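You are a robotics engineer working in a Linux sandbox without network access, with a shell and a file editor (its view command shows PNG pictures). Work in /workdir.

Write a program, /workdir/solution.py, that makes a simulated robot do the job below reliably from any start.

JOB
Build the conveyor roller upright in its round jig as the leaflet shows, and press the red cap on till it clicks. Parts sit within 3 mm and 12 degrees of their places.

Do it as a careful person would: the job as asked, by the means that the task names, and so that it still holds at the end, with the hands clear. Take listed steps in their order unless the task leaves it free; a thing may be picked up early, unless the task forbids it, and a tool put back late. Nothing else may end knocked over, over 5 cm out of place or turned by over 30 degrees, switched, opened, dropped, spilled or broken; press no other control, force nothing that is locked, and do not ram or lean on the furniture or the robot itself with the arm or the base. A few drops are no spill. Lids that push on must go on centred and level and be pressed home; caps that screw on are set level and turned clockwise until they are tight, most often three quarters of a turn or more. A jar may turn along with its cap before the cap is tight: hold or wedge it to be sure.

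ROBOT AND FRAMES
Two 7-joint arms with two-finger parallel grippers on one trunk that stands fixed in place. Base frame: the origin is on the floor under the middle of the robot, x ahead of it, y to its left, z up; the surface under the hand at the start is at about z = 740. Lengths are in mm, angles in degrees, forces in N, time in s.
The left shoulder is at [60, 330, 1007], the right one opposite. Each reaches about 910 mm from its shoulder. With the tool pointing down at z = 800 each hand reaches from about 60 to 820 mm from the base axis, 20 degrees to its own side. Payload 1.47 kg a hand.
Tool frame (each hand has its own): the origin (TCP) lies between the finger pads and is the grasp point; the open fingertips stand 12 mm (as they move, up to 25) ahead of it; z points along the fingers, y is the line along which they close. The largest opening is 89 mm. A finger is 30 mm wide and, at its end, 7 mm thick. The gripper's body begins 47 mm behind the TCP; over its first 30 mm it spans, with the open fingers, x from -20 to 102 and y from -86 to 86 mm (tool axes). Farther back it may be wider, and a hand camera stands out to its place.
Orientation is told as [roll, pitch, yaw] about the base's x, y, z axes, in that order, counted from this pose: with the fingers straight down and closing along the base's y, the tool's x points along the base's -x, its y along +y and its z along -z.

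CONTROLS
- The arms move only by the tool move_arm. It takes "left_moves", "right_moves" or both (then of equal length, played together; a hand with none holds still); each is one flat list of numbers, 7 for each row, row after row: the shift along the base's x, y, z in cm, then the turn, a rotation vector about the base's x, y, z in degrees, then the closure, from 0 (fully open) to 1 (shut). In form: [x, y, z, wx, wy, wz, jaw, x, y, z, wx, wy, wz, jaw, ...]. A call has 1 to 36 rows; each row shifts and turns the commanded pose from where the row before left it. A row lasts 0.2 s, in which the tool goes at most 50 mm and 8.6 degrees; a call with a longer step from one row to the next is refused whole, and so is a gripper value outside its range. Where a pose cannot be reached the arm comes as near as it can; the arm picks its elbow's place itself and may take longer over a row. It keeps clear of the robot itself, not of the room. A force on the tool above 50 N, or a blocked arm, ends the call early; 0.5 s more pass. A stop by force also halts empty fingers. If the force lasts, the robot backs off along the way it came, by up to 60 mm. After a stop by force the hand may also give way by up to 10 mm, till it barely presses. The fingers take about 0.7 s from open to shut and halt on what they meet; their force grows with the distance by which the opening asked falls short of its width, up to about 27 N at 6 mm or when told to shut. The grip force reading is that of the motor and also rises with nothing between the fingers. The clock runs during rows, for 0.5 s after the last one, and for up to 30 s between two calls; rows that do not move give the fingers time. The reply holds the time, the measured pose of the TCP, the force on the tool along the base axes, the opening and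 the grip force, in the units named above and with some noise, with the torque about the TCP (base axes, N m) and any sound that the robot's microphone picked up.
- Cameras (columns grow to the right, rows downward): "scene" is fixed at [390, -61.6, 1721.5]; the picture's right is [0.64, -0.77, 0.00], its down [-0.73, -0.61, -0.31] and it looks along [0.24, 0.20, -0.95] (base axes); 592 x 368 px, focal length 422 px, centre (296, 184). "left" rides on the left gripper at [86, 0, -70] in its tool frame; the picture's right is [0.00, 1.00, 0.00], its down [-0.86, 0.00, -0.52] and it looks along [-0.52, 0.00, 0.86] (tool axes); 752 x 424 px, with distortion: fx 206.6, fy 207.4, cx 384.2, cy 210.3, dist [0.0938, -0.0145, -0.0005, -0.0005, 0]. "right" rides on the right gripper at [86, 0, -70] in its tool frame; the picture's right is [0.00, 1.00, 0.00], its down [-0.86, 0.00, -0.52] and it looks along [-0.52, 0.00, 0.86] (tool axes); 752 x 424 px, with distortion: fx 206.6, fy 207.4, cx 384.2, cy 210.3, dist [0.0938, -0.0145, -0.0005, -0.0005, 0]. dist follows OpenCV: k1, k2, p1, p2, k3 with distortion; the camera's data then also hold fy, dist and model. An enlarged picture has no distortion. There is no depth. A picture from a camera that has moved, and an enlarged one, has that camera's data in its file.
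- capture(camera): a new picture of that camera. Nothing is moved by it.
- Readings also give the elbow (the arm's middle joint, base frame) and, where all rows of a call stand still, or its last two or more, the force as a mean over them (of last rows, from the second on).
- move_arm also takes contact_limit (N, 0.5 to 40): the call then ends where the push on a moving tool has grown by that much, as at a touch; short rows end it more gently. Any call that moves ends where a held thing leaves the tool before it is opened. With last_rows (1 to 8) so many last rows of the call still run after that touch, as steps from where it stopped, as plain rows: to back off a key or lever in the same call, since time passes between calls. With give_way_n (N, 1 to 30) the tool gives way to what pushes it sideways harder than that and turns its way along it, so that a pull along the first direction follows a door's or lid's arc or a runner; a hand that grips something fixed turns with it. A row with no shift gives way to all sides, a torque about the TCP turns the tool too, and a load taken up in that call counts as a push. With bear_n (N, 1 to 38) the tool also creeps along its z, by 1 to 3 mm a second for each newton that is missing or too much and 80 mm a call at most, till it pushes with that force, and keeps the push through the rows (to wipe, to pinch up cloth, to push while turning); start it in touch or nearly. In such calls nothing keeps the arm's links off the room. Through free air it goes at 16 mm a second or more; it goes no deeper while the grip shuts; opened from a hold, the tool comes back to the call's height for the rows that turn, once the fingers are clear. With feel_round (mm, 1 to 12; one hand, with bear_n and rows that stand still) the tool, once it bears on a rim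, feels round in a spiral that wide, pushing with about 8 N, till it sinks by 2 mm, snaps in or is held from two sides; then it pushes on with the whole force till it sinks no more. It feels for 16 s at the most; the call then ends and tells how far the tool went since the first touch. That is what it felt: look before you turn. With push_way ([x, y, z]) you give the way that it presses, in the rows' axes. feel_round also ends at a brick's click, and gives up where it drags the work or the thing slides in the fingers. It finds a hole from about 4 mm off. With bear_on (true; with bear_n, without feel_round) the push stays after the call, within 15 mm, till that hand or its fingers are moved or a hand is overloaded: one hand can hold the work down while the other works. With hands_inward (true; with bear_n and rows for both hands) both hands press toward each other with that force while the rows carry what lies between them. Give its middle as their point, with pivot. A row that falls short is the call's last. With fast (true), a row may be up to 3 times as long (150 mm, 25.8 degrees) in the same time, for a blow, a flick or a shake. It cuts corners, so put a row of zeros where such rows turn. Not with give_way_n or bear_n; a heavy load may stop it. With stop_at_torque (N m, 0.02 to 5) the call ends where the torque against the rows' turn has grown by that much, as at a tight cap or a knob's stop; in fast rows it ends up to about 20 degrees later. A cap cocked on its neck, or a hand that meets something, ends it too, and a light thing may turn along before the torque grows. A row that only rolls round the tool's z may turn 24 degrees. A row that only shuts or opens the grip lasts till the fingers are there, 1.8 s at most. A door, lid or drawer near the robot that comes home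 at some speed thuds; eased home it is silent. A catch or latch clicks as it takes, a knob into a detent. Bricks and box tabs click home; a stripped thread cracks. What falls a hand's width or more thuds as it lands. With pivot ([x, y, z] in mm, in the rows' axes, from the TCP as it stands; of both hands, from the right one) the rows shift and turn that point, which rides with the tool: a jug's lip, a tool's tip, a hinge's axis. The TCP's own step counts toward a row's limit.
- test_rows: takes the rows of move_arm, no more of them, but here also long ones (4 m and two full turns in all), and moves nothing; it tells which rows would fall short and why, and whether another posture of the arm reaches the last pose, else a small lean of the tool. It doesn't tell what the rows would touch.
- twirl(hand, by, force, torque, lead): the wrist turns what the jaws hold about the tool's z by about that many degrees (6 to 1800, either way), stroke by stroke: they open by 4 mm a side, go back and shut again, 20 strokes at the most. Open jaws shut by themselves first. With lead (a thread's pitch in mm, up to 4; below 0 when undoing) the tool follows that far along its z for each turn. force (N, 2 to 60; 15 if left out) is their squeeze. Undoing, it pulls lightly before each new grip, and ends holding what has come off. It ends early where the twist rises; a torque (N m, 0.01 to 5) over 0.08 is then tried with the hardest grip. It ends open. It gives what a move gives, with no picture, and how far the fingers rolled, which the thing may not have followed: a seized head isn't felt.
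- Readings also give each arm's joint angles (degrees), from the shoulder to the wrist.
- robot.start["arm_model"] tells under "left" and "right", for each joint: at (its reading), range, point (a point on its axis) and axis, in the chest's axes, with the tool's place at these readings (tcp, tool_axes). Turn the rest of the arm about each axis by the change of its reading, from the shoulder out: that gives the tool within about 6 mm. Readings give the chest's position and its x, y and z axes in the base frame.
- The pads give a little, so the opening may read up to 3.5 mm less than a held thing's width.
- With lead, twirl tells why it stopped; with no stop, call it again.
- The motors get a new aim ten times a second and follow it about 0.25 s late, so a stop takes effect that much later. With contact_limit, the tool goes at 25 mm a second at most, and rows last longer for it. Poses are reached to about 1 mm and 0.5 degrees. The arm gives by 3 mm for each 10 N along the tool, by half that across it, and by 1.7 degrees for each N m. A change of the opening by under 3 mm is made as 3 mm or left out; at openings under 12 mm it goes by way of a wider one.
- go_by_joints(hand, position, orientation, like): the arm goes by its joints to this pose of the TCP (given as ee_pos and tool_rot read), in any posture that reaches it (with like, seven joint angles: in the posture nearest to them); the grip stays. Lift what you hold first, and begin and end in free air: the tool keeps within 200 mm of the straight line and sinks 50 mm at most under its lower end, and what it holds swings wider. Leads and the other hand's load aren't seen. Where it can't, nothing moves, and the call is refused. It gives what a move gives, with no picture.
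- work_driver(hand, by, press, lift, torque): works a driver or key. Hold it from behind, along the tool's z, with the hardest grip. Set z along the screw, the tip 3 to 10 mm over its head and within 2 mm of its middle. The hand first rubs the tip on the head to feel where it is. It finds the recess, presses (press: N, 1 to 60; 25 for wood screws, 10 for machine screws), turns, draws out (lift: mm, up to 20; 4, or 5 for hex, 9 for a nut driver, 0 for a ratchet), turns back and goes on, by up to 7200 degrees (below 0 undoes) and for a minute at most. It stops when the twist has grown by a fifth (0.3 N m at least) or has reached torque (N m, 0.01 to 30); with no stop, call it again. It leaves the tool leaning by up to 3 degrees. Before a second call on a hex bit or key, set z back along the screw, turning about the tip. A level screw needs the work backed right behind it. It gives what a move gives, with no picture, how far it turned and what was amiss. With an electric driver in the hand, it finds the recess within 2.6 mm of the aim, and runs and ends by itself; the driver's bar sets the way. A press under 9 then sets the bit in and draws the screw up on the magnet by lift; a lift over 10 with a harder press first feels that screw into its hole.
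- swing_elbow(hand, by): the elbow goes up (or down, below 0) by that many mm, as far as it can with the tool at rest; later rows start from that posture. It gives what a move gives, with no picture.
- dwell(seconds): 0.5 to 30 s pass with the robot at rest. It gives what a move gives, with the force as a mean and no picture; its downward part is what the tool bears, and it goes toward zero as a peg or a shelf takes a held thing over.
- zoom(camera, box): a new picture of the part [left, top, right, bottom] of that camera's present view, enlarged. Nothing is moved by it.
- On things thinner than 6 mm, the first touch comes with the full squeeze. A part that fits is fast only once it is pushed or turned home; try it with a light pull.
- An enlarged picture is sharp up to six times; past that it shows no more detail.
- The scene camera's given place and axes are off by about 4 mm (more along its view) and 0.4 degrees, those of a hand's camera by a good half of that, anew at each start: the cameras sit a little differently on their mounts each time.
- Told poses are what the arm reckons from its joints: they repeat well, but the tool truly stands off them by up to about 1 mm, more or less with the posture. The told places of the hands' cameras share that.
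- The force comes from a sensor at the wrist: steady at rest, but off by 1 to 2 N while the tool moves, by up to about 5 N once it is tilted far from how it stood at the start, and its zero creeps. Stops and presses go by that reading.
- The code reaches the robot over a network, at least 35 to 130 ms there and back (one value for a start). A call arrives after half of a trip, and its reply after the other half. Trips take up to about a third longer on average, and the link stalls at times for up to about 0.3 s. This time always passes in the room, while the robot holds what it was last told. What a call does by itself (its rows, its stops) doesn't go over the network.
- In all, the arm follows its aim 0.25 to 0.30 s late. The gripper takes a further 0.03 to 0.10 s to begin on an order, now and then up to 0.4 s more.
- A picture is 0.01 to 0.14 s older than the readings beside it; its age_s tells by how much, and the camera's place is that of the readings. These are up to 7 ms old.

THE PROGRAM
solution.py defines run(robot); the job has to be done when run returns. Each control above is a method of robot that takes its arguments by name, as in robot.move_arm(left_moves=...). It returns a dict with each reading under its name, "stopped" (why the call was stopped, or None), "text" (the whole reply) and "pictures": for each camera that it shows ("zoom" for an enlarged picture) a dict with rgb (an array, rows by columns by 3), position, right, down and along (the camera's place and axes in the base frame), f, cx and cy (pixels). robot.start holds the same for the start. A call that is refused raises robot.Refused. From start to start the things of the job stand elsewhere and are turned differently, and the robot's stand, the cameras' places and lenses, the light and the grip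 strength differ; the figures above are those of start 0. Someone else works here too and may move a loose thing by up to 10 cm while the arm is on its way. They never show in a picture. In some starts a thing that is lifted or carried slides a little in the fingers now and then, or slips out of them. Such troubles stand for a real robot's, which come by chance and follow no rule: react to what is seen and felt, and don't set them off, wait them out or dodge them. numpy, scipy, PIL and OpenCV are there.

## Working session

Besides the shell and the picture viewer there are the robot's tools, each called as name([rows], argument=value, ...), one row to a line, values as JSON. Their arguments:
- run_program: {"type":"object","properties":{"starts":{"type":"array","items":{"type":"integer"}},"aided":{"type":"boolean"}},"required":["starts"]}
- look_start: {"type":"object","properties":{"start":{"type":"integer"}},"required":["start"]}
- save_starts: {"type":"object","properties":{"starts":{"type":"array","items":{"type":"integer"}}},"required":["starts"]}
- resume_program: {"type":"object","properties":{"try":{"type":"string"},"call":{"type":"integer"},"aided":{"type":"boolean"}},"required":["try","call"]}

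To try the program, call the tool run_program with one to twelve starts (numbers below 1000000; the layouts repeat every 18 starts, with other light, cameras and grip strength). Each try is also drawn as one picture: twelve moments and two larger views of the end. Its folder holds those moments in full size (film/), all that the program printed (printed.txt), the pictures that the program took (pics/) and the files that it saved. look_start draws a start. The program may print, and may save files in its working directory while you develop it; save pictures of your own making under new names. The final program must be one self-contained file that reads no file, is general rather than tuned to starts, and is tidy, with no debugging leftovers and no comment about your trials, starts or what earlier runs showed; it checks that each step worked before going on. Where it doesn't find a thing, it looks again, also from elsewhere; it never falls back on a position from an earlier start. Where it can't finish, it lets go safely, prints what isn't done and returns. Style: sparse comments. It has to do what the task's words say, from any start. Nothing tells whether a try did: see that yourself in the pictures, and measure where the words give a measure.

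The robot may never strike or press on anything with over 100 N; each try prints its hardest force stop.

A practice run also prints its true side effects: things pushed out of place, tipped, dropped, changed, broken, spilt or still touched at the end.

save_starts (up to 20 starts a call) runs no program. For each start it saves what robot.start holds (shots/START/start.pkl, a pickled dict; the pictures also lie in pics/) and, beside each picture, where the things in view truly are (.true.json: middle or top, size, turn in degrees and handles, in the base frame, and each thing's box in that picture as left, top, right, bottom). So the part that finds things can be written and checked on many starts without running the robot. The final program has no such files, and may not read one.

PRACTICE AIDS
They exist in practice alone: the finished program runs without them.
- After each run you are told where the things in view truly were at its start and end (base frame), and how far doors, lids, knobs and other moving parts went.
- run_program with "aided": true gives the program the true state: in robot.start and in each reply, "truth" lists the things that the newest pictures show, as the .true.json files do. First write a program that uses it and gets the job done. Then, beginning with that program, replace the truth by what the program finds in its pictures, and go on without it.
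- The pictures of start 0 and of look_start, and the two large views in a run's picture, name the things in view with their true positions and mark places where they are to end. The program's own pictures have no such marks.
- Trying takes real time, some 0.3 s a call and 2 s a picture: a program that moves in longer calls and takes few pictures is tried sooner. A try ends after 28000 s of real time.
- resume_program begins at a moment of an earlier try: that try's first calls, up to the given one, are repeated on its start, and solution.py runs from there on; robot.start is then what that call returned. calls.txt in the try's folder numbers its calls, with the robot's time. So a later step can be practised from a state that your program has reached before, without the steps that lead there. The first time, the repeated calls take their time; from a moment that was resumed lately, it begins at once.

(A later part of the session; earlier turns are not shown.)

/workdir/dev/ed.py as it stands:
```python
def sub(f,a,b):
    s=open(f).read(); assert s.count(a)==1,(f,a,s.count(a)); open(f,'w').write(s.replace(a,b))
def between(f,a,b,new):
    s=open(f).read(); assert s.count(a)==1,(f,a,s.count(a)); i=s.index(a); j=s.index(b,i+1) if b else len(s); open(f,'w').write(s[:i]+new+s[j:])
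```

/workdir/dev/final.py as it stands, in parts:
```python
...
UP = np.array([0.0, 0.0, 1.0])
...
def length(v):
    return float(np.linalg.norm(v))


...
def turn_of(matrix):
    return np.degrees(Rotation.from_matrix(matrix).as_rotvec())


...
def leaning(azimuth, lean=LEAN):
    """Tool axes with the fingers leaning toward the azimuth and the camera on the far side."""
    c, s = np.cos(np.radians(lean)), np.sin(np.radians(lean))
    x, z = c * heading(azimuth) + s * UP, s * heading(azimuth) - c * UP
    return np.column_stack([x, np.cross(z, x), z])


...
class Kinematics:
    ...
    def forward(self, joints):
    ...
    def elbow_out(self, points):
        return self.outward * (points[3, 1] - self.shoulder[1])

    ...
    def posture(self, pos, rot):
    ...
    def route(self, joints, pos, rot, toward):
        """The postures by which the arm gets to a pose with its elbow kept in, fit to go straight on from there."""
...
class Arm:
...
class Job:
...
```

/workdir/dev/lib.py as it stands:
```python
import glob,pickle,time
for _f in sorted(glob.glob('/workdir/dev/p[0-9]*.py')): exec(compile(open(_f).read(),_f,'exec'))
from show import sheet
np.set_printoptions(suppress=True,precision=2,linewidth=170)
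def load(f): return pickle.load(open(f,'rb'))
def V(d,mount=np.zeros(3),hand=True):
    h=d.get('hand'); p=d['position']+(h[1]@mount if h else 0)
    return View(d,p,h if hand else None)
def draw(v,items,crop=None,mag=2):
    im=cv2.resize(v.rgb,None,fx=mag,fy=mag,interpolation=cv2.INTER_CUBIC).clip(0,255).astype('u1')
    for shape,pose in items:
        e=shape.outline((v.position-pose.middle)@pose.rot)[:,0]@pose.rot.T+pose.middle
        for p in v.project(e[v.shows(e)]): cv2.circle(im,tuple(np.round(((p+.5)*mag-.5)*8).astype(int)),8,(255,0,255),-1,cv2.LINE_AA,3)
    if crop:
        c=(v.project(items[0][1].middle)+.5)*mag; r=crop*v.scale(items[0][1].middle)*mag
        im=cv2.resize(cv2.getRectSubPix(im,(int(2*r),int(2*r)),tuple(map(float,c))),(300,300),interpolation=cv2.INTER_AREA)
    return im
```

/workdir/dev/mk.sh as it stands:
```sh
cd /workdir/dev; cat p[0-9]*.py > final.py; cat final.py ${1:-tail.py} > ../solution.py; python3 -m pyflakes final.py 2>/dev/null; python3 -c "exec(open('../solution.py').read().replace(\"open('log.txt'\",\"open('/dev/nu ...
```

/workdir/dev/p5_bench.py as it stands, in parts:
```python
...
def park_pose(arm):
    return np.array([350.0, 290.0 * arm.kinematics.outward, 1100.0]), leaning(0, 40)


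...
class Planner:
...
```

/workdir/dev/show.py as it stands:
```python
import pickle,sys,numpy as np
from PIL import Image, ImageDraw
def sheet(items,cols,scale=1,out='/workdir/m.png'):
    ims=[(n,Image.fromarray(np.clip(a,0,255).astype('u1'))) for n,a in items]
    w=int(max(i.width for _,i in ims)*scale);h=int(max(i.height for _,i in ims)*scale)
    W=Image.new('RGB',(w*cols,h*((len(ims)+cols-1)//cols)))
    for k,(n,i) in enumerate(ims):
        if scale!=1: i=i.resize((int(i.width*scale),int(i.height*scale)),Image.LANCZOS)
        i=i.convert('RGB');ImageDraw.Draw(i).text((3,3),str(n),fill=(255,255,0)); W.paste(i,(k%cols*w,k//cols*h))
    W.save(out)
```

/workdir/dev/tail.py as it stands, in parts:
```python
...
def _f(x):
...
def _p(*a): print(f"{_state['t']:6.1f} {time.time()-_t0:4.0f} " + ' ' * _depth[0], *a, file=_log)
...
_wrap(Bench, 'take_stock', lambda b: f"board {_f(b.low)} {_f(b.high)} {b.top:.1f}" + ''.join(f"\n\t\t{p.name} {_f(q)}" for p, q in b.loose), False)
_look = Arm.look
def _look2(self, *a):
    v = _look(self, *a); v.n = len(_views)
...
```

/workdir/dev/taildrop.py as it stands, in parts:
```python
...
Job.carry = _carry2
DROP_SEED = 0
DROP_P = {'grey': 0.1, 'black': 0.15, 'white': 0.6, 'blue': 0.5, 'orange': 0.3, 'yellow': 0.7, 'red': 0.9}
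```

run_program(starts=[58,76,72,75,78,79,91,92], aided=true)

```text
start 58: the program ran to its end; ended at 665 s after 394 calls; force stops 0; side effects: none; picture: runs/033_start58/film.png
truly, at the start (base frame, mm): round roller jig middle [649.0, -244.0, 766.0], turned -118.0 degrees; six-sided roller shaft middle [650.0, 39.0, 767.0], turned -35.0 degrees; black conveyor wheel middle [579.0, 78.0, 753.0], turned -10.0 degrees; long white spacer middle [795.0, -255.0, 764.0], turned 76.0 degrees; black conveyor wheel middle [740.0, 222.0, 753.0], turned -56.0 degrees; short blue spacer middle [598.0, -20.0, 757.0], turned -30.0 degrees; black conveyor wheel middle [567.0, 198.0, 751.0], turned 160.0 degrees; orange drive gear middle [599.0, -120.0, 754.0], turned 80.0 degrees; yellow bearing bush middle [842.0, -195.0, 753.0], turned -17.0 degrees; red retaining cap middle [718.0, 71.0, 753.0], turned 30.0 degrees
truly, at the end (base frame, mm): round roller jig middle [649.0, -244.0, 766.0], turned -118.0 degrees; six-sided roller shaft middle [649.0, -244.0, 847.0], turned -71.0 degrees; black conveyor wheel middle [649.0, -244.0, 798.0], turned -9.0 degrees; long white spacer middle [649.0, -245.0, 823.0], turned 26.0 degrees; black conveyor wheel middle [649.0, -244.0, 884.0], turned -128.0 degrees; short blue spacer middle [649.0, -244.0, 866.0], turned -50.0 degrees; black conveyor wheel middle [649.0, -244.0, 848.0], turned 113.0 degrees; orange drive gear middle [649.0, -244.0, 899.0], turned 50.0 degrees; yellow bearing bush middle [649.0, -245.0, 914.0], turned -7.0 degrees; red retaining cap middle [649.0, -244.0, 929.0], turned 10.0 degrees; plate cassette middle [190.0, 660.0, 979.0], turned -90.0 degrees
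Setback: the left hand was stopped: stopped in row 5 (left hand): the held thing left the tool; the commanded pose is now the measured one.

start 76: the program ran to its end; ended at 649 s after 393 calls; force stops 0; side effects: none; picture: runs/033_start76/film.png
truly, at the start (base frame, mm): round roller jig middle [649.0, -244.0, 766.0], turned -118.0 degrees; six-sided roller shaft middle [650.0, 39.0, 767.0], turned -35.0 degrees; black conveyor wheel middle [579.0, 78.0, 753.0], turned -10.0 degrees; long white spacer middle [795.0, -255.0, 764.0], turned 76.0 degrees; black conveyor wheel middle [740.0, 222.0, 753.0], turned -56.0 degrees; short blue spacer middle [598.0, -20.0, 757.0], turned -30.0 degrees; black conveyor wheel middle [567.0, 198.0, 751.0], turned 160.0 degrees; orange drive gear middle [599.0, -120.0, 754.0], turned 80.0 degrees; yellow bearing bush middle [842.0, -195.0, 753.0], turned -17.0 degrees; red retaining cap middle [718.0, 71.0, 753.0], turned 30.0 degrees; roller kit board middle [725.0, 40.0, 754.0], turned -90.0 degrees
truly, at the end (base frame, mm): round roller jig middle [649.0, -244.0, 766.0], turned -118.0 degrees; six-sided roller shaft middle [649.0, -244.0, 847.0], turned -69.0 degrees; black conveyor wheel middle [649.0, -244.0, 798.0], turned -69.0 degrees; long white spacer middle [649.0, -244.0, 823.0], turned 26.0 degrees; black conveyor wheel middle [649.0, -244.0, 884.0], turned -130.0 degrees; short blue spacer middle [649.0, -244.0, 866.0], turned -50.0 degrees; black conveyor wheel middle [650.0, -244.0, 848.0], turned 171.0 degrees; orange drive gear middle [649.0, -244.0, 899.0], turned 49.0 degrees; yellow bearing bush middle [649.0, -244.0, 914.0], turned -6.0 degrees; red retaining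 cap middle [649.0, -244.0, 929.0], turned 11.0 degrees; plate cassette middle [190.0, 660.0, 979.0], turned -90.0 degrees

start 72: the program ran to its end; ended at 660 s after 418 calls; force stops 0; side effects: none; picture: runs/033_start72/film.png
truly, at the start (base frame, mm): round roller jig middle [709.0, 32.0, 766.0], turned -38.0 degrees; six-sided roller shaft middle [600.0, -10.0, 767.0], turned -100.0 degrees; black conveyor wheel middle [588.0, 185.0, 753.0], turned 178.0 degrees; long white spacer middle [561.0, 131.0, 764.0], turned -30.0 degrees; black conveyor wheel middle [668.0, 326.0, 753.0], turned -9.0 degrees; short blue spacer middle [560.0, -2.0, 757.0], turned -66.0 degrees; black conveyor wheel middle [724.0, 240.0, 753.0], turned -76.0 degrees; orange drive gear middle [698.0, -197.0, 754.0], turned -39.0 degrees; yellow bearing bush middle [643.0, -101.0, 753.0], turned 134.0 degrees; red retaining cap middle [541.0, -271.0, 753.0], turned -119.0 degrees; roller kit board middle [675.0, -10.0, 754.0], turned -90.0 degrees; plate cassette middle [140.0, 610.0, 979.0], turned -90.0 degrees
truly, at the end (base frame, mm): round roller jig middle [709.0, 32.0, 766.0], turned -38.0 degrees; six-sided roller shaft middle [709.0, 32.0, 847.0], turned -1.0 degrees; black conveyor wheel middle [709.0, 32.0, 798.0], turned 120.0 degrees; long white spacer middle [710.0, 32.0, 823.0], turned -40.0 degrees; black conveyor wheel middle [710.0, 32.0, 884.0], turned -1.0 degrees; short blue spacer middle [710.0, 32.0, 866.0], turned -76.0 degrees; black conveyor wheel middle [710.0, 32.0, 848.0], turned -121.0 degrees; orange drive gear middle [709.0, 32.0, 899.0], turned 3.0 degrees; yellow bearing bush middle [710.0, 32.0, 914.0],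 turned 144.0 degrees; red retaining cap middle [709.0, 32.0, 929.0], turned -100.0 degrees; plate cassette middle [140.0, 610.0, 979.0], turned -90.0 degrees

start 75: the program ran to its end; ended at 674 s after 398 calls; force stops 0; side effects: none; picture: runs/033_start75/film.png
truly, at the start (base frame, mm): round roller jig middle [698.0, 46.0, 766.0], turned -179.0 degrees; six-sided roller shaft middle [600.0, -10.0, 767.0], turned -94.0 degrees; black conveyor wheel middle [654.0, 166.0, 753.0], turned 178.0 degrees; long white spacer middle [701.0, -33.0, 764.0], turned 54.0 degrees; black conveyor wheel middle [564.0, 247.0, 753.0], turned -144.0 degrees; short blue spacer middle [792.0, -255.0, 757.0], turned 101.0 degrees; black conveyor wheel middle [687.0, 290.0, 753.0], turned 142.0 degrees; orange drive gear middle [570.0, -207.0, 754.0], turned -12.0 degrees; yellow bearing bush middle [577.0, -309.0, 753.0], turned 37.0 degrees; red retaining cap middle [781.0, -130.0, 753.0], turned 57.0 degrees; blue resist-coated plate middle [222.0, 610.0, 1052.0], turned -90.0 degrees; blue resist-coated plate middle [192.0, 610.0, 1052.0], turned -90.0 degrees; blue resist-coated plate middle [162.0, 610.0, 1052.0], turned -90.0 degrees
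truly, at the end (base frame, mm): round roller jig middle [698.0, 46.0, 766.0], turned -179.0 degrees; six-sided roller shaft middle [698.0, 46.0, 847.0], turned -4.0 degrees; black conveyor wheel middle [698.0, 46.0, 798.0], turned 177.0 degrees; long white spacer middle [699.0, 47.0, 823.0], turned -6.0 degrees; black conveyor wheel middle [699.0, 46.0, 848.0], turned -123.0 degrees; short blue spacer middle [699.0, 46.0, 866.0], turned 121.0 degrees; black conveyor wheel middle [698.0, 46.0, 884.0], turned 110.0 degrees; orange drive gear middle [699.0, 46.0, 899.0], turned -5.0 degrees; yellow bearing bush middle [699.0, 46.0, 914.0], turned 57.0 degrees; red retaining cap middle [698.0, 46.0, 929.0], turned 73.0 degrees; blue resist-coated plate middle [222.0, 610.0, 1052.0], turned -90.0 degrees; blue resist-coated plate middle [192.0, 610.0, 1052.0], turned -90.0 degrees; plate cassette middle [140.0, 610.0, 979.0], turned -90.0 degrees

start 78: the program ran to its end; ended at 670 s after 399 calls; force stops 0; side effects: none; picture: runs/033_start78/film.png
truly, at the start (base frame, mm): round roller jig middle [664.0, 53.0, 766.0], turned -66.0 degrees; six-sided roller shaft middle [550.0, -11.0, 767.0], turned -100.0 degrees; black conveyor wheel middle [673.0, 177.0, 753.0], turned -7.0 degrees; long white spacer middle [718.0, -93.0, 764.0], turned 88.0 degrees; black conveyor wheel middle [550.0, 259.0, 753.0], turned 7.0 degrees; short blue spacer middle [639.0, -179.0, 757.0], turned 113.0 degrees; black conveyor wheel middle [493.0, -44.0, 753.0], turned -140.0 degrees; orange drive gear middle [478.0, -228.0, 754.0], turned 116.0 degrees; yellow bearing bush middle [495.0, -168.0, 753.0], turned 83.0 degrees; red retaining cap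 middle [577.0, -223.0, 753.0], turned 162.0 degrees; roller kit board middle [625.0, -10.0, 754.0], turned -90.0 degrees; blue resist-coated plate middle [172.0, 610.0, 1052.0], turned -90.0 degrees
truly, at the end (base frame, mm): round roller jig middle [664.0, 53.0, 766.0], turned -66.0 degrees; six-sided roller shaft middle [664.0, 53.0, 847.0], turned 0.0 degrees; black conveyor wheel middle [664.0, 53.0, 798.0], turned -3.0 degrees; long white spacer middle [664.0, 53.0, 823.0], turned 99.0 degrees; black conveyor wheel middle [664.0, 53.0, 884.0], turned -1.0 degrees; short blue spacer middle [664.0, 53.0, 866.0], turned 126.0 degrees; black conveyor wheel middle [665.0, 53.0, 848.0], turned -122.0 degrees; orange drive gear middle [665.0, 53.0, 899.0], turned 180.0 degrees; yellow bearing bush middle [665.0, 53.0, 914.0], turned 83.0 degrees; red retaining cap middle [664.0, 53.0, 929.0], turned 168.0 degrees; blue resist-coated plate middle [172.0, 610.0, 1052.0], turned -90.0 degrees; blue resist-coated plate middle [142.0, 610.0, 1052.0], turned -90.0 degrees; plate cassette middle [90.0, 610.0, 979.0], turned -90.0 degrees
Setback: the left hand was stopped: stopped in row 6 (left hand): the held thing left the tool; the commanded pose is now the measured one.

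start 79: the program ran to its end; ended at 628 s after 386 calls; force stops 0; side effects: none; picture: runs/033_start79/film.png
truly, at the start (base frame, mm): round roller jig middle [678.0, -71.0, 766.0], turned 178.0 degrees; six-sided roller shaft middle [600.0, -11.0, 767.0], turned -87.0 degrees; black conveyor wheel middle [626.0, 310.0, 753.0], turned -121.0 degrees; long white spacer middle [794.0, -201.0, 764.0], turned -176.0 degrees; black conveyor wheel middle [732.0, 109.0, 753.0], turned -54.0 degrees; short blue spacer middle [790.0, -79.0, 757.0], turned 140.0 degrees; black conveyor wheel middle [559.0, 229.0, 753.0], turned 25.0 degrees; orange drive gear middle [778.0, -260.0, 754.0], turned 156.0 degrees; yellow bearing bush middle [559.0, -76.0, 753.0], turned -57.0 degrees; red retaining cap middle [754.0, -94.0, 753.0], turned 179.0 degrees; blue resist-coated plate middle [222.0, 610.0, 1052.0], turned -90.0 degrees; blue resist-coated plate middle [192.0, 610.0, 1052.0], turned -90.0 degrees; plate cassette middle [140.0, 610.0, 979.0], turned -90.0 degrees
truly, at the end (base frame, mm): round roller jig middle [678.0, -71.0, 766.0], turned 178.0 degrees; six-sided roller shaft middle [678.0, -71.0, 847.0], turned -8.0 degrees; black conveyor wheel middle [678.0, -71.0, 884.0], turned -128.0 degrees; long white spacer middle [679.0, -71.0, 823.0], turned -165.0 degrees; black conveyor wheel middle [678.0, -71.0, 798.0], turned -68.0 degrees; short blue spacer middle [679.0, -70.0, 866.0], turned 82.0 degrees; black conveyor wheel middle [678.0, -71.0, 848.0], turned -8.0 degrees; orange drive gear middle [678.0, -71.0, 899.0], turned 172.0 degrees; yellow bearing bush middle [679.0, -71.0, 914.0], turned -70.0 degrees; red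 retaining cap middle [678.0, -71.0, 929.0], turned 90.0 degrees; blue resist-coated plate middle [222.0, 610.0, 1052.0], turned -90.0 degrees; blue resist-coated plate middle [192.0, 610.0, 1052.0], turned -90.0 degrees; plate cassette middle [140.0, 610.0, 979.0], turned -90.0 degrees

start 91: the program ran to its end; ended at 665 s after 404 calls; force stops 0; side effects: none; picture: runs/033_start91/film.png
truly, at the start (base frame, mm): round roller jig middle [639.0, -45.0, 766.0], turned 152.0 degrees; six-sided roller shaft middle [550.0, -11.0, 767.0], turned -91.0 degrees; black conveyor wheel middle [550.0, 131.0, 753.0], turned -56.0 degrees; long white spacer middle [669.0, 67.0, 764.0], turned -69.0 degrees; black conveyor wheel middle [754.0, -117.0, 753.0], turned 164.0 degrees; short blue spacer middle [462.0, -164.0, 751.0], turned 98.0 degrees; black conveyor wheel middle [583.0, 238.0, 753.0], turned 104.0 degrees; orange drive gear middle [573.0, -178.0, 754.0], turned 97.0 degrees; yellow bearing bush middle [469.0, -238.0, 751.0], turned -107.0 degrees; red retaining cap middle [477.0, 49.0, 753.0], turned 65.0 degrees; roller kit board middle [625.0, -10.0, 754.0], turned -90.0 degrees
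truly, at the end (base frame, mm): round roller jig middle [639.0, -45.0, 766.0], turned 152.0 degrees; six-sided roller shaft middle [639.0, -45.0, 847.0], turned -9.0 degrees; black conveyor wheel middle [639.0, -45.0, 848.0], turned -70.0 degrees; long white spacer middle [640.0, -45.0, 823.0], turned -69.0 degrees; black conveyor wheel middle [639.0, -45.0, 798.0], turned 110.0 degrees; short blue spacer middle [640.0, -45.0, 866.0], turned 98.0 degrees; black conveyor wheel middle [639.0, -45.0, 884.0], turned 109.0 degrees; orange drive gear middle [639.0, -45.0, 899.0], turned 111.0 degrees; yellow bearing bush middle [639.0, -45.0, 914.0], turned -118.0 degrees; red retaining cap middle [639.0, -45.0, 929.0], turned 45.0 degrees

start 92: the program ran to its end; ended at 665 s after 389 calls; force stops 0; side effects: none; picture: runs/033_start92/film.png
truly, at the start (base frame, mm): round roller jig middle [679.0, 67.0, 766.0], turned 150.0 degrees; six-sided roller shaft middle [550.0, -10.0, 767.0], turned -107.0 degrees; black conveyor wheel middle [634.0, 265.0, 753.0], turned 154.0 degrees; long white spacer middle [706.0, -176.0, 764.0], turned -70.0 degrees; black conveyor wheel middle [548.0, 245.0, 753.0], turned 122.0 degrees; short blue spacer middle [736.0, -221.0, 757.0], turned -56.0 degrees; black conveyor wheel middle [494.0, 65.0, 753.0], turned 15.0 degrees; orange drive gear middle [464.0, -11.0, 751.0], turned -11.0 degrees; yellow bearing bush middle [670.0, -112.0, 753.0], turned -38.0 degrees; red retaining cap middle [718.0, -128.0, 753.0], turned -153.0 degrees; blue resist-coated plate middle [172.0, 610.0, 1052.0], turned -90.0 degrees
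truly, at the end (base frame, mm): round roller jig middle [679.0, 67.0, 766.0], turned 150.0 degrees; six-sided roller shaft middle [679.0, 67.0, 847.0], turned -1.0 degrees; black conveyor wheel middle [679.0, 66.0, 848.0], turned 119.0 degrees; long white spacer middle [679.0, 67.0, 823.0], turned -110.0 degrees; black conveyor wheel middle [680.0, 67.0, 884.0], turned 118.0 degrees; short blue spacer middle [679.0, 67.0, 866.0], turned -37.0 degrees; black conveyor wheel middle [679.0, 67.0, 798.0], turned 0.0 degrees; orange drive gear middle [679.0, 66.0, 899.0], turned 0.0 degrees; yellow bearing bush middle [679.0, 67.0, 914.0], turned -28.0 degrees; red retaining cap middle [679.0, 67.0, 929.0], turned -142.0 degrees; plate cassette middle [90.0, 610.0, 979.0], turned -90.0 degrees
```

```bash
cd /workdir/runs; grep -H -E 'ELBOW|leant|BUG|refused' 033_*/log.txt | cut -c1-200 | head -30; grep -H -E '!!' 033_*/log.txt | cut -c1-170; grep -c put_aside 033_*/log.txt; grep -h slide_down 033_*/log.txt | awk '{print $5, $7-$9}' | sort | uniq -c | sort -k3 -n | tail -12
```

```text
033_start72/log.txt: 347.3  472        refused go_by_joints it found no way there; nothing moved [ 676.   33. 1013.] [ 39.  25.  -5.  93. -49.  31.  71.]
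033_start72/log.txt: 349.1  474        refused go_by_joints it found no way there; nothing moved [ 654.  127. 1138.] [ 42.  22.  -0.  94.  40.  -4. -18.]
033_start72/log.txt: 349.1  475        refused go_by_joints it found no way there; nothing moved [ 642.  130. 1070.] [41. 23. -3. 93. -4. 14. 26.]
033_start72/log.txt: 349.1  475        refused go_by_joints it found no way there; nothing moved [ 676.   33. 1013.] [ 39.  25.  -5.  93. -49.  31.  71.]
033_start72/log.txt: 536.5  703        refused go_by_joints it found no way there; nothing moved [ 675.   33. 1013.] [ 39.  24.  -5.  93. -49.  31.  71.]
033_start72/log.txt: 538.2  705        refused go_by_joints it found no way there; nothing moved [ 713.   93. 1161.] [ 31.  28.   9.  87.  34. -11. -13.]
033_start72/log.txt: 538.2  706        refused go_by_joints it found no way there; nothing moved [ 669.  126. 1080.] [35. 26.  2. 90. -8. 10. 29.]
033_start72/log.txt: 538.2  706        refused go_by_joints it found no way there; nothing moved [ 675.   33. 1013.] [ 39.  24.  -5.  93. -49.  31.  71.]
033_start72/log.txt: 601.9  790        refused go_by_joints it found no way there; nothing moved [ 677.   33. 1013.] [ 39.  25.  -5.  92. -49.  31.  71.]
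033_start72/log.txt: 603.6  792        refused go_by_joints it found no way there; nothing moved [ 6.760e+02 -1.000e+00  1.126e+03] [ 38.  13.  -6. 108.  35.  -5.  -8.]
033_start72/log.txt: 603.6  793        refused go_by_joints it found no way there; nothing moved [ 656.   66. 1063.] [ 38.  19.  -5. 100.  -7.  13.  31.]
033_start72/log.txt: 603.6  793        refused go_by_joints it found no way there; nothing moved [ 677.   33. 1013.] [ 39.  25.  -5.  92. -49.  31.  71.]
033_start75/log.txt: 557.0  712        refused go_by_joints it found no way there; nothing moved [ 663.   45. 1013.] [ 40.  24.  -5.  93. -49.  32.  72.]
033_start75/log.txt: 557.0  712        refused go_by_joints it found no way there; nothing moved [ 686. -189. 1106.] [ 35.   9.  -9. 112.  80. -18. -54.]
033_start75/log.txt: 557.0  712        refused go_by_joints it found no way there; nothing moved [ 696.  -27. 1121.] [ 37.  14.  -8. 105.  37.  -1. -12.]
033_start75/log.txt: 557.0  713        refused go_by_joints it found no way there; nothing moved [ 660.   57. 1058.] [39. 19. -6. 99. -6. 15. 30.]
033_start75/log.txt: 557.0  713        refused go_by_joints it found no way there; nothing moved [ 663.   45. 1013.] [ 40.  24.  -5.  93. -49.  32.  72.]
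033_start79/log.txt: 401.8  525        refused go_by_joints it found no way there; nothing moved [ 632.  -75. 1012.] [ 46.  24.  -5.  93. -51.  38.  79.]
033_start79/log.txt: 401.8  525        refused go_by_joints it found no way there; nothing moved [ 708.  109. 1109.] [ 36.  16.  -5. 101.  85. -16. -61.]
033_start79/log.txt: 401.8  525        refused go_by_joints it found no way there; nothing moved [ 686.  -46. 1119.] [ 39.  18.  -5.  98.  39.   2. -14.]
033_start79/log.txt: 401.8  526        refused go_by_joints it found no way there; nothing moved [ 630. -109. 1049.] [42. 21. -5. 95. -6. 20. 32.]
033_start79/log.txt: 401.8  526        refused go_by_joints it found no way there; nothing moved [ 632.  -75. 1012.] [ 46.  24.  -5.  93. -51.  38.  79.]
033_start79/log.txt: 578.1  745        refused go_by_joints it found no way there; nothing moved [ 648.  -67. 1013.] [ 32.  12.  -3. 108. -57.  33.  82.]
033_start91/log.txt: 531.0  674        refused go_by_joints it found no way there; nothing moved [ 646.   75. 1014.] [ 40.  35.  -1.  68. -16.  60.  45.]
033_start91/log.txt: 531.0  674        refused go_by_joints it found no way there; nothing moved [ 588.  -80. 1127.] [ 37.  -6.  -0. 122.  90.  -9. -66.]
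033_start91/log.txt: 531.0  674        refused go_by_joints it found no way there; nothing moved [ 610.   72. 1153.] [ 38.   7.  -1. 104.  54.  14. -29.]
033_start91/log.txt: 531.0  675        refused go_by_joints it found no way there; nothing moved [ 606.  130. 1087.] [39. 21. -1. 86. 19. 37.  8.]
033_start91/log.txt: 531.0  675        refused go_by_joints it found no way there; nothing moved [ 646.   75. 1014.] [ 40.  35.  -1.  68. -16.  60.  45.]
033_start58/log.txt: 301.4  417   put_aside !! Setback('the left hand was stopped: stopped in row 5 (left hand): the held thing left the tool; the commanded pose is now t
033_start78/log.txt: 413.0  536   thread !! Setback('the left hand was stopped: stopped in row 6 (left hand): the held thing left the tool; the commanded pose is now the 
033_start58/log.txt:2
033_start72/log.txt:0
033_start75/log.txt:0
033_start76/log.txt:2
033_start78/log.txt:0
033_start79/log.txt:0
033_start91/log.txt:2
033_start92/log.txt:2
      2 True 2
      1 True 2.1
      2 True 2.3
      1 True 2.5
      1 True 5.4
      1 True 5.6
      1 True 6
      1 True 6.3
      1 True 6.4
      1 True 7.7
      1 True 7.9
      1 True 8
```

```bash
cd /workdir/runs && grep -c refused 033_*/log.txt; grep -B7 -A8 ' 347.3 .*refused' 033_start72/log.txt | cut -c1-170; grep -B4 ' 401.8 .*refused' 033_start79/log.txt | cut -c1-170 | head -6; grep -B4 ' 531.0 .*refused' 033_start91/log.txt | cut -c1-170| head -6; grep -B1 'come_over' 033_*/log.txt | grep -c ' thread Reach';  grep -B1 'come_over' 03[12]_*/log.txt | grep -c ' thread Reach'; cat 033_*/log.txt | grep -c ' thread Reach'; cat 03[12]_*/log.txt | grep -c ' thread Reach'
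```

```text
033_start58/log.txt:0
033_start72/log.txt:12
033_start75/log.txt:5
033_start76/log.txt:0
033_start78/log.txt:0
033_start79/log.txt:6
033_start91/log.txt:5
033_start92/log.txt:0
 325.9  449   pick blue spacer Pose([560.1, -1.1, 757.4] tilt 0.0@-177 spin 60.0 m 0.83) Reach(right [553.0, -2.0, 776.0] az 10 lean 47 cost 11)
 329.8  452    refine -> Pose([560.5, -0.9, 757.4] tilt 0.0@-87 spin 60.0 m 0.76) 
 343.7  466   pick -> Pose([560.5, -0.9, 757.4] tilt 0.0@-87 spin 60.0 m 0.76) 
 343.7  467    look_in_hand -> view37 held [-7.7, 0.1, 17.7] lean 47.0 roll 0.0 m 0.74 w 18.5
 343.7  467   way_on -> Reach(right [702.0, 33.0, 884.0] az 360 lean 47 cost 2) 
 343.7  467   thread Reach(right [702.0, 33.0, 884.0] az 360 lean 47 cost 2)
 343.7  467    come_over right [676.1, 33.2, 969.3] R
 347.3  472        refused go_by_joints it found no way there; nothing moved [ 676.   33. 1013.] [ 39.  25.  -5.  93. -49.  31.  71.]
 349.1  474        refused go_by_joints it found no way there; nothing moved [ 654.  127. 1138.] [ 42.  22.  -0.  94.  40.  -4. -18.]
 349.1  475        refused go_by_joints it found no way there; nothing moved [ 642.  130. 1070.] [41. 23. -3. 93. -4. 14. 26.]
 349.1  475        refused go_by_joints it found no way there; nothing moved [ 676.   33. 1013.] [ 39.  25.  -5.  93. -49.  31.  71.]
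 362.9  493    look_in_hand -> view38 held [-7.5, 0.1, 17.5] lean 47.0 roll 0.0 m 0.72 w 18.5
 362.9  494    measure_tip -> True Pose([709.5, 33.8, 930.6] tilt 0.0@0 spin 58.1 m 0.49) v39
 376.0  511    slide_down -> True foot 855.8 seat 855.5
 378.5  516    come_over right [546.1, -58.2, 1011.4] R
 385.1  521    measure_jig ->  Pose([709.3, 33.1, 767.0] tilt 0.0@0 spin 0.0 m 0.62) v40
 397.5  520    look_in_hand -> view43 held [-10.8, 0.0, 19.1] lean 47.1 roll -0.0 m 0.72 w 48.9
 397.5  520   way_on -> Reach(left [673.0, -73.0, 905.0] az 3 lean 47 cost 14) 
 397.5  520   thread Reach(left [673.0, -73.0, 905.0] az 3 lean 47 cost 14)
 397.5  520    come_over left [631.6, -74.5, 968.5] R
 401.8  525        refused go_by_joints it found no way there; nothing moved [ 632.  -75. 1012.] [ 46.  24.  -5.  93. -51.  38.  79.]
 401.8  525        refused go_by_joints it found no way there; nothing moved [ 708.  109. 1109.] [ 36.  16.  -5. 101.  85. -16. -61.]
 527.5  668   pick -> Pose([468.8, -238.2, 751.3] tilt 23.5@-180 spin 59.9 m 0.83) 
 527.5  668   put_aside
 527.5  669    way_down -> Reach(right [646.0, 75.0, 776.0] az 0 lean 23 cost 7) 
 527.5  669    come_over right [645.5, 75.1, 811.3] R
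 531.0  674        refused go_by_joints it found no way there; nothing moved [ 646.   75. 1014.] [ 40.  35.  -1.  68. -16.  60.  45.]
 531.0  674        refused go_by_joints it found no way there; nothing moved [ 588.  -80. 1127.] [ 37.  -6.  -0. 122.  90.  -9. -66.]
6
3
65
133
```

```bash
cd /workdir/dev && cat > t_pass.py <<'E'
from lib import *
class R: start=load('/workdir/shots/0/start.pkl')
job=Job(R)
def follow(k,joints,pos,rot):
    for _ in range(200):
        at, axes_at, points, axes = k.forward(joints)
        miss = np.r_[pos - at, 4 * turn_of(rot @ axes_at.T)]
        if length(miss) < 0.1: break
        rates = np.vstack([np.radians(np.cross(axes, at - points)).T, 4 * axes.T])
        step = np.linalg.lstsq(rates, miss * min(1.0, 12 / length(miss)), rcond=None)[0]
        joints = np.clip(joints + np.clip(step, -10, 10), k.limits[0] + 3, k.limits[1] - 3)
    return joints,k.elbow_out(points),length(miss)
for arm,g,az,w,az2,goal in ((1,[553,-2,776.],10,[676,33,969.],0,[702,33,884.]),):
    a=job.arms[arm]; k=a.kinematics; g=np.array(g); rot=leaning(az)
    ov=np.r_[g[:2],1012]; j0=k.posture(*park_pose(a))[0]; j=k.route(j0,ov,rot,g)[-1]; print('over',j)
    for p,r in ((g,rot),(g+50*UP,rot),(np.array(w),leaning(az2)),(np.array(goal),leaning(az2))):
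        j,o,m=follow(k,j,p,r); print(p,j,o,m)
E
python3 t_pass.py; grep -E 'thread Reach|come_over' -B6 ../runs/033_start79/log.txt | grep -B9 ' 397.5 .*come_over' | cut -c1-170
```

```text
over [  49.17   18.79    0.33   95.58  129.72  -37.31 -107.  ]
[553.  -2. 776.] [ 57.45  40.73  -8.66 123.09  51.57 -31.46 -12.65] -190.00347212704543 0.058080094652686015
[553.  -2. 826.] [ 64.77  33.81 -15.62 123.42  62.25 -25.31 -22.73] -179.42120668263482 0.06191817238470696
[676.  33. 969.] [ 90.48  61.33 -75.26  94.52  55.94  28.08   7.36] -263.8942836905192 0.0005129145094632874
[702.  33. 884.] [ 82.55  67.95 -65.9   89.77  61.3   20.95   5.95] -271.039164029682 0.04000115258878543
 378.3  498    plan -> Reach(left [617.0, 221.0, 774.0] az 10 lean 47 cost 26) 
 378.3  498    come_over left [616.8, 220.9, 774.2] R
 380.2  500   approach -> [Pose([622.9, 222.0, 753.3] tilt 0.0@-115 spin 0.2 m 0.66), Reach(left [617.0, 221.0, 774.0] az 10 lean 47 cost 26)] 
 380.2  500   pick black wheel Pose([622.9, 222.0, 753.3] tilt 0.0@-115 spin 0.2 m 0.66) Reach(left [617.0, 221.0, 774.0] az 10 lean 47 cost 26)
 383.3  503    refine -> Pose([623.9, 222.7, 753.3] tilt 0.0@79 spin 58.1 m 0.72) 
 397.5  518   pick -> Pose([623.9, 222.7, 753.3] tilt 0.0@79 spin 58.1 m 0.72) 
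 397.5  520    look_in_hand -> view43 held [-10.8, 0.0, 19.1] lean 47.1 roll -0.0 m 0.72 w 48.9
 397.5  520   way_on -> Reach(left [673.0, -73.0, 905.0] az 3 lean 47 cost 14) 
 397.5  520   thread Reach(left [673.0, -73.0, 905.0] az 3 lean 47 cost 14)
 397.5  520    come_over left [631.6, -74.5, 968.5] R
```

```bash
cd /workdir/dev && python3 - <<'E'
from ed import *
for f in ('tail.py','taildrop.py'):
    sub(f,"_look = Arm.look\n","""_pass = Planner.passable
def _pass2(self, arm, part, held, waypoints, goal):
    r = _pass(self, arm, part, held, waypoints, goal)
    if not r and len(waypoints) == 3: _p('   NOPASS', arm.side, _f(arm.joints), _f(arm.aim), _f(turn_of(arm.aim_rot)), _f(waypoints[-1][0]), _f(turn_of(waypoints[-1][1])), _f(goal))
    return r
Planner.passable = _pass2
_look = Arm.look
""")
sub('taildrop.py','DROP_SEED = 0','DROP_SEED = 7')
sub('taildrop.py',"'grey': 0.1, 'black': 0.15, 'white': 0.6, 'blue': 0.5, 'orange': 0.3, 'yellow': 0.7, 'red': 0.9","'grey': 0.5, 'black': 0.25, 'white': 0.5, 'blue': 0.4, 'orange': 0.4, 'yellow': 0.5, 'red': 0.8")
E
sh mk.sh taildrop.py
```

```text
(no output)
```

run_program(starts=[90,93,94,95,96,97,109,110], aided=true)

```text
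start 90: the program ran to its end; ended at 968 s after 578 calls; force stops 0; side effects: none; picture: runs/034_start90/film.png
truly, at the start (base frame, mm): round roller jig middle [709.0, 32.0, 766.0], turned -38.0 degrees; six-sided roller shaft middle [600.0, -11.0, 767.0], turned -100.0 degrees; black conveyor wheel middle [588.0, 185.0, 753.0], turned 178.0 degrees; long white spacer middle [561.0, 131.0, 764.0], turned -30.0 degrees; black conveyor wheel middle [668.0, 326.0, 753.0], turned -9.0 degrees; short blue spacer middle [560.0, -2.0, 757.0], turned -66.0 degrees; black conveyor wheel middle [724.0, 240.0, 753.0], turned -76.0 degrees; orange drive gear middle [698.0, -197.0, 754.0], turned -39.0 degrees; yellow bearing bush middle [643.0, -101.0, 753.0], turned 134.0 degrees; red retaining cap middle [541.0, -271.0, 753.0], turned -119.0 degrees; roller kit board middle [675.0, -10.0, 754.0], turned -90.0 degrees; blue resist-coated plate middle [192.0, 610.0, 1052.0], turned -90.0 degrees; plate cassette middle [140.0, 610.0, 979.0], turned -90.0 degrees
truly, at the end (base frame, mm): round roller jig middle [709.0, 32.0, 766.0], turned -38.0 degrees; six-sided roller shaft middle [709.0, 32.0, 847.0], turned -61.0 degrees; black conveyor wheel middle [709.0, 32.0, 798.0], turned 119.0 degrees; long white spacer middle [710.0, 32.0, 823.0], turned -40.0 degrees; black conveyor wheel middle [709.0, 32.0, 884.0], turned -62.0 degrees; short blue spacer middle [710.0, 32.0, 866.0], turned -76.0 degrees; black conveyor wheel middle [709.0, 32.0, 848.0], turned -62.0 degrees; orange drive gear middle [709.0, 32.0, 899.0], turned 0.0 degrees; yellow bearing bush middle [710.0, 32.0, 914.0], turned 138.0 degrees; red retaining cap middle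 [709.0, 32.0, 929.0], turned -118.0 degrees; plate cassette middle [140.0, 610.0, 979.0], turned -90.0 degrees
Setback: dropped on purpose.
Setback: dropped on purpose.
Setback: dropped on purpose.
Setback: dropped on purpose.

start 93: the program ran to its end; ended at 589 s after 270 calls; force stops 0; side effects: none; picture: runs/034_start93/film.png
truly, at the start (base frame, mm): round roller jig middle [698.0, 46.0, 766.0], turned -179.0 degrees; six-sided roller shaft middle [600.0, -11.0, 767.0], turned -94.0 degrees; black conveyor wheel middle [654.0, 166.0, 753.0], turned 178.0 degrees; long white spacer middle [701.0, -33.0, 764.0], turned 54.0 degrees; black conveyor wheel middle [564.0, 247.0, 753.0], turned -144.0 degrees; short blue spacer middle [792.0, -255.0, 757.0], turned 101.0 degrees; black conveyor wheel middle [687.0, 290.0, 753.0], turned 142.0 degrees; orange drive gear middle [570.0, -207.0, 754.0], turned -12.0 degrees; yellow bearing bush middle [577.0, -309.0, 753.0], turned 37.0 degrees; red retaining cap middle [781.0, -130.0, 753.0], turned 57.0 degrees; roller kit board middle [675.0, -10.0, 754.0], turned -90.0 degrees; blue resist-coated plate middle [222.0, 610.0, 1052.0], turned -90.0 degrees; blue resist-coated plate middle [192.0, 610.0, 1052.0], turned -90.0 degrees
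truly, at the end (base frame, mm): round roller jig middle [698.0, 46.0, 766.0], turned -179.0 degrees; six-sided roller shaft middle [634.0, 25.0, 753.0], turned -41.0 degrees; black conveyor wheel middle [654.0, 166.0, 753.0], turned 178.0 degrees; long white spacer middle [645.0, -126.0, 764.0], turned 148.0 degrees; black conveyor wheel middle [564.0, 247.0, 753.0], turned -144.0 degrees; short blue spacer middle [792.0, -255.0, 757.0], turned 101.0 degrees; black conveyor wheel middle [687.0, 290.0, 753.0], turned 142.0 degrees; orange drive gear middle [570.0, -207.0, 754.0], turned -12.0 degrees; yellow bearing bush middle [577.0, -309.0, 753.0], turned 37.0 degrees; red retaining cap middle [781.0, -130.0, 753.0], turned 57.0 degrees; plate cassette middle [140.0, 610.0, 979.0], turned -90.0 degrees
Setback: dropped on purpose.
Setback: dropped on purpose.
Setback: no hand can get at the shaft.
Setback: no hand can get at the shaft.
Setback: no hand can get at the shaft.
Setback: no hand can get at the shaft.
Setback: no hand can get at the shaft.
Setback: no hand can get at the shaft.
Setback: no hand can get at the shaft.
Setback: no hand can get at the shaft.
Not done: shaft, black wheel, white spacer, black wheel, blue spacer, black wheel, orange gear, yellow bush, red cap.

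start 94: the program ran to its end; ended at 770 s after 458 calls; force stops 0; side effects: none; picture: runs/034_start94/film.png
truly, at the start (base frame, mm): round roller jig middle [649.0, -244.0, 766.0], turned -118.0 degrees; six-sided roller shaft middle [650.0, 39.0, 767.0], turned -35.0 degrees; black conveyor wheel middle [579.0, 78.0, 753.0], turned -10.0 degrees; long white spacer middle [795.0, -255.0, 764.0], turned 76.0 degrees; black conveyor wheel middle [740.0, 222.0, 753.0], turned -56.0 degrees; short blue spacer middle [598.0, -20.0, 757.0], turned -30.0 degrees; black conveyor wheel middle [567.0, 198.0, 751.0], turned 160.0 degrees; orange drive gear middle [599.0, -120.0, 754.0], turned 80.0 degrees; yellow bearing bush middle [842.0, -195.0, 753.0], turned -17.0 degrees; red retaining cap middle [718.0, 71.0, 753.0], turned 30.0 degrees
truly, at the end (base frame, mm): round roller jig middle [649.0, -244.0, 766.0], turned -118.0 degrees; six-sided roller shaft middle [649.0, -244.0, 847.0], turned -70.0 degrees; black conveyor wheel middle [650.0, -244.0, 798.0], turned -8.0 degrees; long white spacer middle [650.0, -244.0, 823.0], turned 96.0 degrees; black conveyor wheel middle [650.0, -244.0, 884.0], turned -130.0 degrees; short blue spacer middle [650.0, -244.0, 866.0], turned -76.0 degrees; black conveyor wheel middle [650.0, -244.0, 848.0], turned 171.0 degrees; orange drive gear middle [650.0, -244.0, 899.0], turned 53.0 degrees; yellow bearing bush middle [649.0, -244.0, 914.0], turned -5.0 degrees; red retaining cap middle [649.0, -244.0, 929.0], turned 13.0 degrees; blue resist-coated plate middle [272.0, 660.0, 1052.0], turned -90.0 degrees
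Setback: dropped on purpose.
Setback: dropped on purpose.

start 95: the program ran to its end; ended at 773 s after 475 calls; force stops 0; side effects: none; picture: runs/034_start95/film.png
truly, at the start (base frame, mm): round roller jig middle [650.0, 49.0, 766.0], turned 96.0 degrees; six-sided roller shaft middle [550.0, -11.0, 767.0], turned -95.0 degrees; black conveyor wheel middle [487.0, 180.0, 753.0], turned 52.0 degrees; long white spacer middle [512.0, -106.0, 764.0], turned -169.0 degrees; black conveyor wheel middle [614.0, 185.0, 753.0], turned -13.0 degrees; short blue spacer middle [714.0, -145.0, 757.0], turned 63.0 degrees; black conveyor wheel middle [621.0, 276.0, 753.0], turned 139.0 degrees; orange drive gear middle [607.0, -299.0, 754.0], turned 164.0 degrees; yellow bearing bush middle [746.0, -43.0, 753.0], turned -58.0 degrees; red retaining cap middle [549.0, -216.0, 753.0], turned 50.0 degrees; roller kit board middle [625.0, -10.0, 754.0], turned -90.0 degrees
truly, at the end (base frame, mm): round roller jig middle [650.0, 49.0, 766.0], turned 96.0 degrees; six-sided roller shaft middle [650.0, 49.0, 847.0], turned 1.0 degrees; black conveyor wheel middle [650.0, 49.0, 848.0], turned 61.0 degrees; long white spacer middle [650.0, 49.0, 823.0], turned -145.0 degrees; black conveyor wheel middle [651.0, 49.0, 798.0], turned -59.0 degrees; short blue spacer middle [651.0, 49.0, 866.0], turned 74.0 degrees; black conveyor wheel middle [651.0, 49.0, 884.0], turned 120.0 degrees; orange drive gear middle [651.0, 49.0, 899.0], turned -179.0 degrees; yellow bearing bush middle [650.0, 49.0, 914.0], turned -58.0 degrees; red retaining cap middle [650.0, 49.0, 929.0], turned 57.0 degrees; plate cassette middle [90.0, 610.0, 979.0],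 turned -90.0 degrees
Setback: dropped on purpose.
Setback: dropped on purpose.
Setback: dropped on purpose.

start 96: the program ran to its end; ended at 721 s after 313 calls; force stops 0; side effects: none; picture: runs/034_start96/film.png
truly, at the start (base frame, mm): round roller jig middle [664.0, 53.0, 766.0], turned -66.0 degrees; six-sided roller shaft middle [550.0, -11.0, 767.0], turned -100.0 degrees; black conveyor wheel middle [673.0, 177.0, 753.0], turned -7.0 degrees; long white spacer middle [718.0, -93.0, 764.0], turned 88.0 degrees; black conveyor wheel middle [550.0, 259.0, 753.0], turned 7.0 degrees; short blue spacer middle [639.0, -179.0, 757.0], turned 113.0 degrees; black conveyor wheel middle [493.0, -44.0, 753.0], turned -140.0 degrees; orange drive gear middle [478.0, -228.0, 754.0], turned 116.0 degrees; yellow bearing bush middle [495.0, -168.0, 753.0], turned 83.0 degrees; red retaining cap middle [577.0, -223.0, 753.0], turned 162.0 degrees; roller kit board middle [625.0, -10.0, 754.0], turned -90.0 degrees
truly, at the end (base frame, mm): round roller jig middle [664.0, 53.0, 766.0], turned -66.0 degrees; six-sided roller shaft middle [585.0, 20.0, 753.0], turned -135.0 degrees; black conveyor wheel middle [673.0, 177.0, 753.0], turned -7.0 degrees; long white spacer middle [718.0, -93.0, 764.0], turned 88.0 degrees; black conveyor wheel middle [550.0, 259.0, 753.0], turned 7.0 degrees; short blue spacer middle [639.0, -179.0, 757.0], turned 113.0 degrees; black conveyor wheel middle [493.0, -44.0, 753.0], turned -140.0 degrees; orange drive gear middle [478.0, -228.0, 754.0], turned 116.0 degrees; yellow bearing bush middle [495.0, -168.0, 753.0], turned 83.0 degrees; red retaining cap middle [577.0, -223.0, 753.0], turned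 162.0 degrees
Setback: dropped on purpose.
Setback: the fingers met something beside the shaft.
Setback: the fingers met something beside the shaft.
Setback: the fingers met something beside the shaft.
Setback: the fingers met something beside the shaft.
Setback: the fingers met something beside the shaft.
Setback: the fingers met something beside the shaft.
Setback: the fingers met something beside the shaft.
Setback: the fingers met something beside the shaft.
Setback: the fingers met something beside the shaft.
Not done: shaft, black wheel, white spacer, black wheel, blue spacer, black wheel, orange gear, yellow bush, red cap.

start 97: the program ran to its end; ended at 866 s after 485 calls; force stops 0; side effects: none; picture: runs/034_start97/film.png
truly, at the start (base frame, mm): round roller jig middle [678.0, -71.0, 766.0], turned 178.0 degrees; six-sided roller shaft middle [600.0, -11.0, 767.0], turned -87.0 degrees; black conveyor wheel middle [626.0, 310.0, 753.0], turned -121.0 degrees; long white spacer middle [794.0, -201.0, 764.0], turned -176.0 degrees; black conveyor wheel middle [732.0, 109.0, 753.0], turned -54.0 degrees; short blue spacer middle [790.0, -79.0, 757.0], turned 140.0 degrees; black conveyor wheel middle [559.0, 229.0, 753.0], turned 25.0 degrees; orange drive gear middle [778.0, -260.0, 754.0], turned 156.0 degrees; yellow bearing bush middle [559.0, -76.0, 753.0], turned -57.0 degrees; red retaining cap middle [754.0, -94.0, 753.0], turned 179.0 degrees; roller kit board middle [675.0, -10.0, 754.0], turned -90.0 degrees
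truly, at the end (base frame, mm): round roller jig middle [678.0, -71.0, 766.0], turned 178.0 degrees; six-sided roller shaft middle [678.0, -71.0, 847.0], turned 51.0 degrees; black conveyor wheel middle [678.0, -71.0, 884.0], turned -127.0 degrees; long white spacer middle [678.0, -71.0, 823.0], turned 134.0 degrees; black conveyor wheel middle [678.0, -71.0, 798.0], turned -68.0 degrees; short blue spacer middle [678.0, -71.0, 866.0], turned 64.0 degrees; black conveyor wheel middle [678.0, -71.0, 848.0], turned -8.0 degrees; orange drive gear middle [678.0, -71.0, 899.0], turned 170.0 degrees; yellow bearing bush middle [678.0, -71.0, 914.0], turned 112.0 degrees; red retaining cap middle [678.0, -71.0, 929.0], turned 90.0 degrees
Setback: dropped on purpose.
Setback: dropped on purpose.

start 109: the program ran to its end; ended at 576 s after 261 calls; force stops 0; side effects: none; picture: runs/034_start109/film.png
truly, at the start (base frame, mm): round roller jig middle [639.0, -45.0, 766.0], turned 152.0 degrees; six-sided roller shaft middle [550.0, -11.0, 767.0], turned -91.0 degrees; black conveyor wheel middle [550.0, 131.0, 753.0], turned -56.0 degrees; long white spacer middle [669.0, 67.0, 764.0], turned -69.0 degrees; black conveyor wheel middle [754.0, -117.0, 753.0], turned 164.0 degrees; short blue spacer middle [462.0, -164.0, 751.0], turned 98.0 degrees; black conveyor wheel middle [583.0, 238.0, 753.0], turned 104.0 degrees; orange drive gear middle [573.0, -178.0, 754.0], turned 97.0 degrees; yellow bearing bush middle [469.0, -238.0, 751.0], turned -107.0 degrees; red retaining cap middle [477.0, 49.0, 753.0], turned 65.0 degrees; roller kit board middle [625.0, -10.0, 754.0], turned -90.0 degrees
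truly, at the end (base frame, mm): round roller jig middle [639.0, -45.0, 766.0], turned 152.0 degrees; six-sided roller shaft middle [617.0, -3.0, 781.0], turned -118.0 degrees; black conveyor wheel middle [550.0, 131.0, 753.0], turned -56.0 degrees; long white spacer middle [669.0, 67.0, 764.0], turned -69.0 degrees; black conveyor wheel middle [754.0, -117.0, 753.0], turned 164.0 degrees; short blue spacer middle [462.0, -164.0, 751.0], turned 98.0 degrees; black conveyor wheel middle [583.0, 238.0, 753.0], turned 104.0 degrees; orange drive gear middle [573.0, -178.0, 754.0], turned 97.0 degrees; yellow bearing bush middle [469.0, -238.0, 751.0], turned -107.0 degrees; red retaining cap middle [477.0, 49.0, 753.0], turned 65.0 degrees
Setback: dropped on purpose.
Setback: the shaft is no longer under the hand.
Setback: the shaft is not where it was seen.
Setback: the shaft is not where it was seen.
Setback: the shaft is no longer under the hand.
Setback: the shaft is no longer under the hand.
Setback: the shaft is no longer under the hand.
Setback: the shaft is no longer under the hand.
Setback: the shaft is no longer under the hand.
Setback: the shaft is no longer under the hand.
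Not done: shaft, black wheel, white spacer, black wheel, blue spacer, black wheel, orange gear, yellow bush, red cap.

start 110: the program ran to its end; ended at 1203 s after 735 calls; force stops 0; side effects: none; picture: runs/034_start110/film.png
truly, at the start (base frame, mm): round roller jig middle [679.0, 67.0, 766.0], turned 150.0 degrees; six-sided roller shaft middle [550.0, -10.0, 767.0], turned -107.0 degrees; black conveyor wheel middle [634.0, 265.0, 753.0], turned 154.0 degrees; long white spacer middle [706.0, -176.0, 764.0], turned -70.0 degrees; black conveyor wheel middle [548.0, 245.0, 753.0], turned 122.0 degrees; short blue spacer middle [736.0, -221.0, 757.0], turned -56.0 degrees; black conveyor wheel middle [494.0, 65.0, 753.0], turned 15.0 degrees; orange drive gear middle [464.0, -11.0, 751.0], turned -11.0 degrees; yellow bearing bush middle [670.0, -112.0, 753.0], turned -38.0 degrees; red retaining cap middle [718.0, -128.0, 753.0], turned -153.0 degrees
truly, at the end (base frame, mm): round roller jig middle [679.0, 67.0, 766.0], turned 150.0 degrees; six-sided roller shaft middle [679.0, 67.0, 847.0], turned 11.0 degrees; black conveyor wheel middle [679.0, 67.0, 848.0], turned -169.0 degrees; long white spacer middle [679.0, 67.0, 823.0], turned 146.0 degrees; black conveyor wheel middle [679.0, 67.0, 884.0], turned 133.0 degrees; short blue spacer middle [679.0, 67.0, 866.0], turned -48.0 degrees; black conveyor wheel middle [679.0, 67.0, 798.0], turned 11.0 degrees; orange drive gear middle [679.0, 67.0, 899.0], turned 13.0 degrees; yellow bearing bush middle [131.0, -138.0, 53.0], turned 42.0 degrees; red retaining cap middle [718.0, -128.0, 753.0], turned -153.0 degrees
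Setback: dropped on purpose.
Setback: dropped on purpose.
Setback: dropped on purpose.
Setback: dropped on purpose.
Setback: the right arm was stopped: stopped (right hand): the held thing left the tool; the commanded pose is now the measured one.
Setback: the yellow bush is not where it was seen.
Setback: the yellow bush is not in sight.
Setback: the yellow bush is not where it was seen.
Setback: the yellow bush is not where it was seen.
Setback: the yellow bush is not where it was seen.
Setback: the yellow bush is not in sight.
Setback: the yellow bush is not where it was seen.
Setback: the yellow bush is not where it was seen.
Not done: yellow bush, red cap.
```

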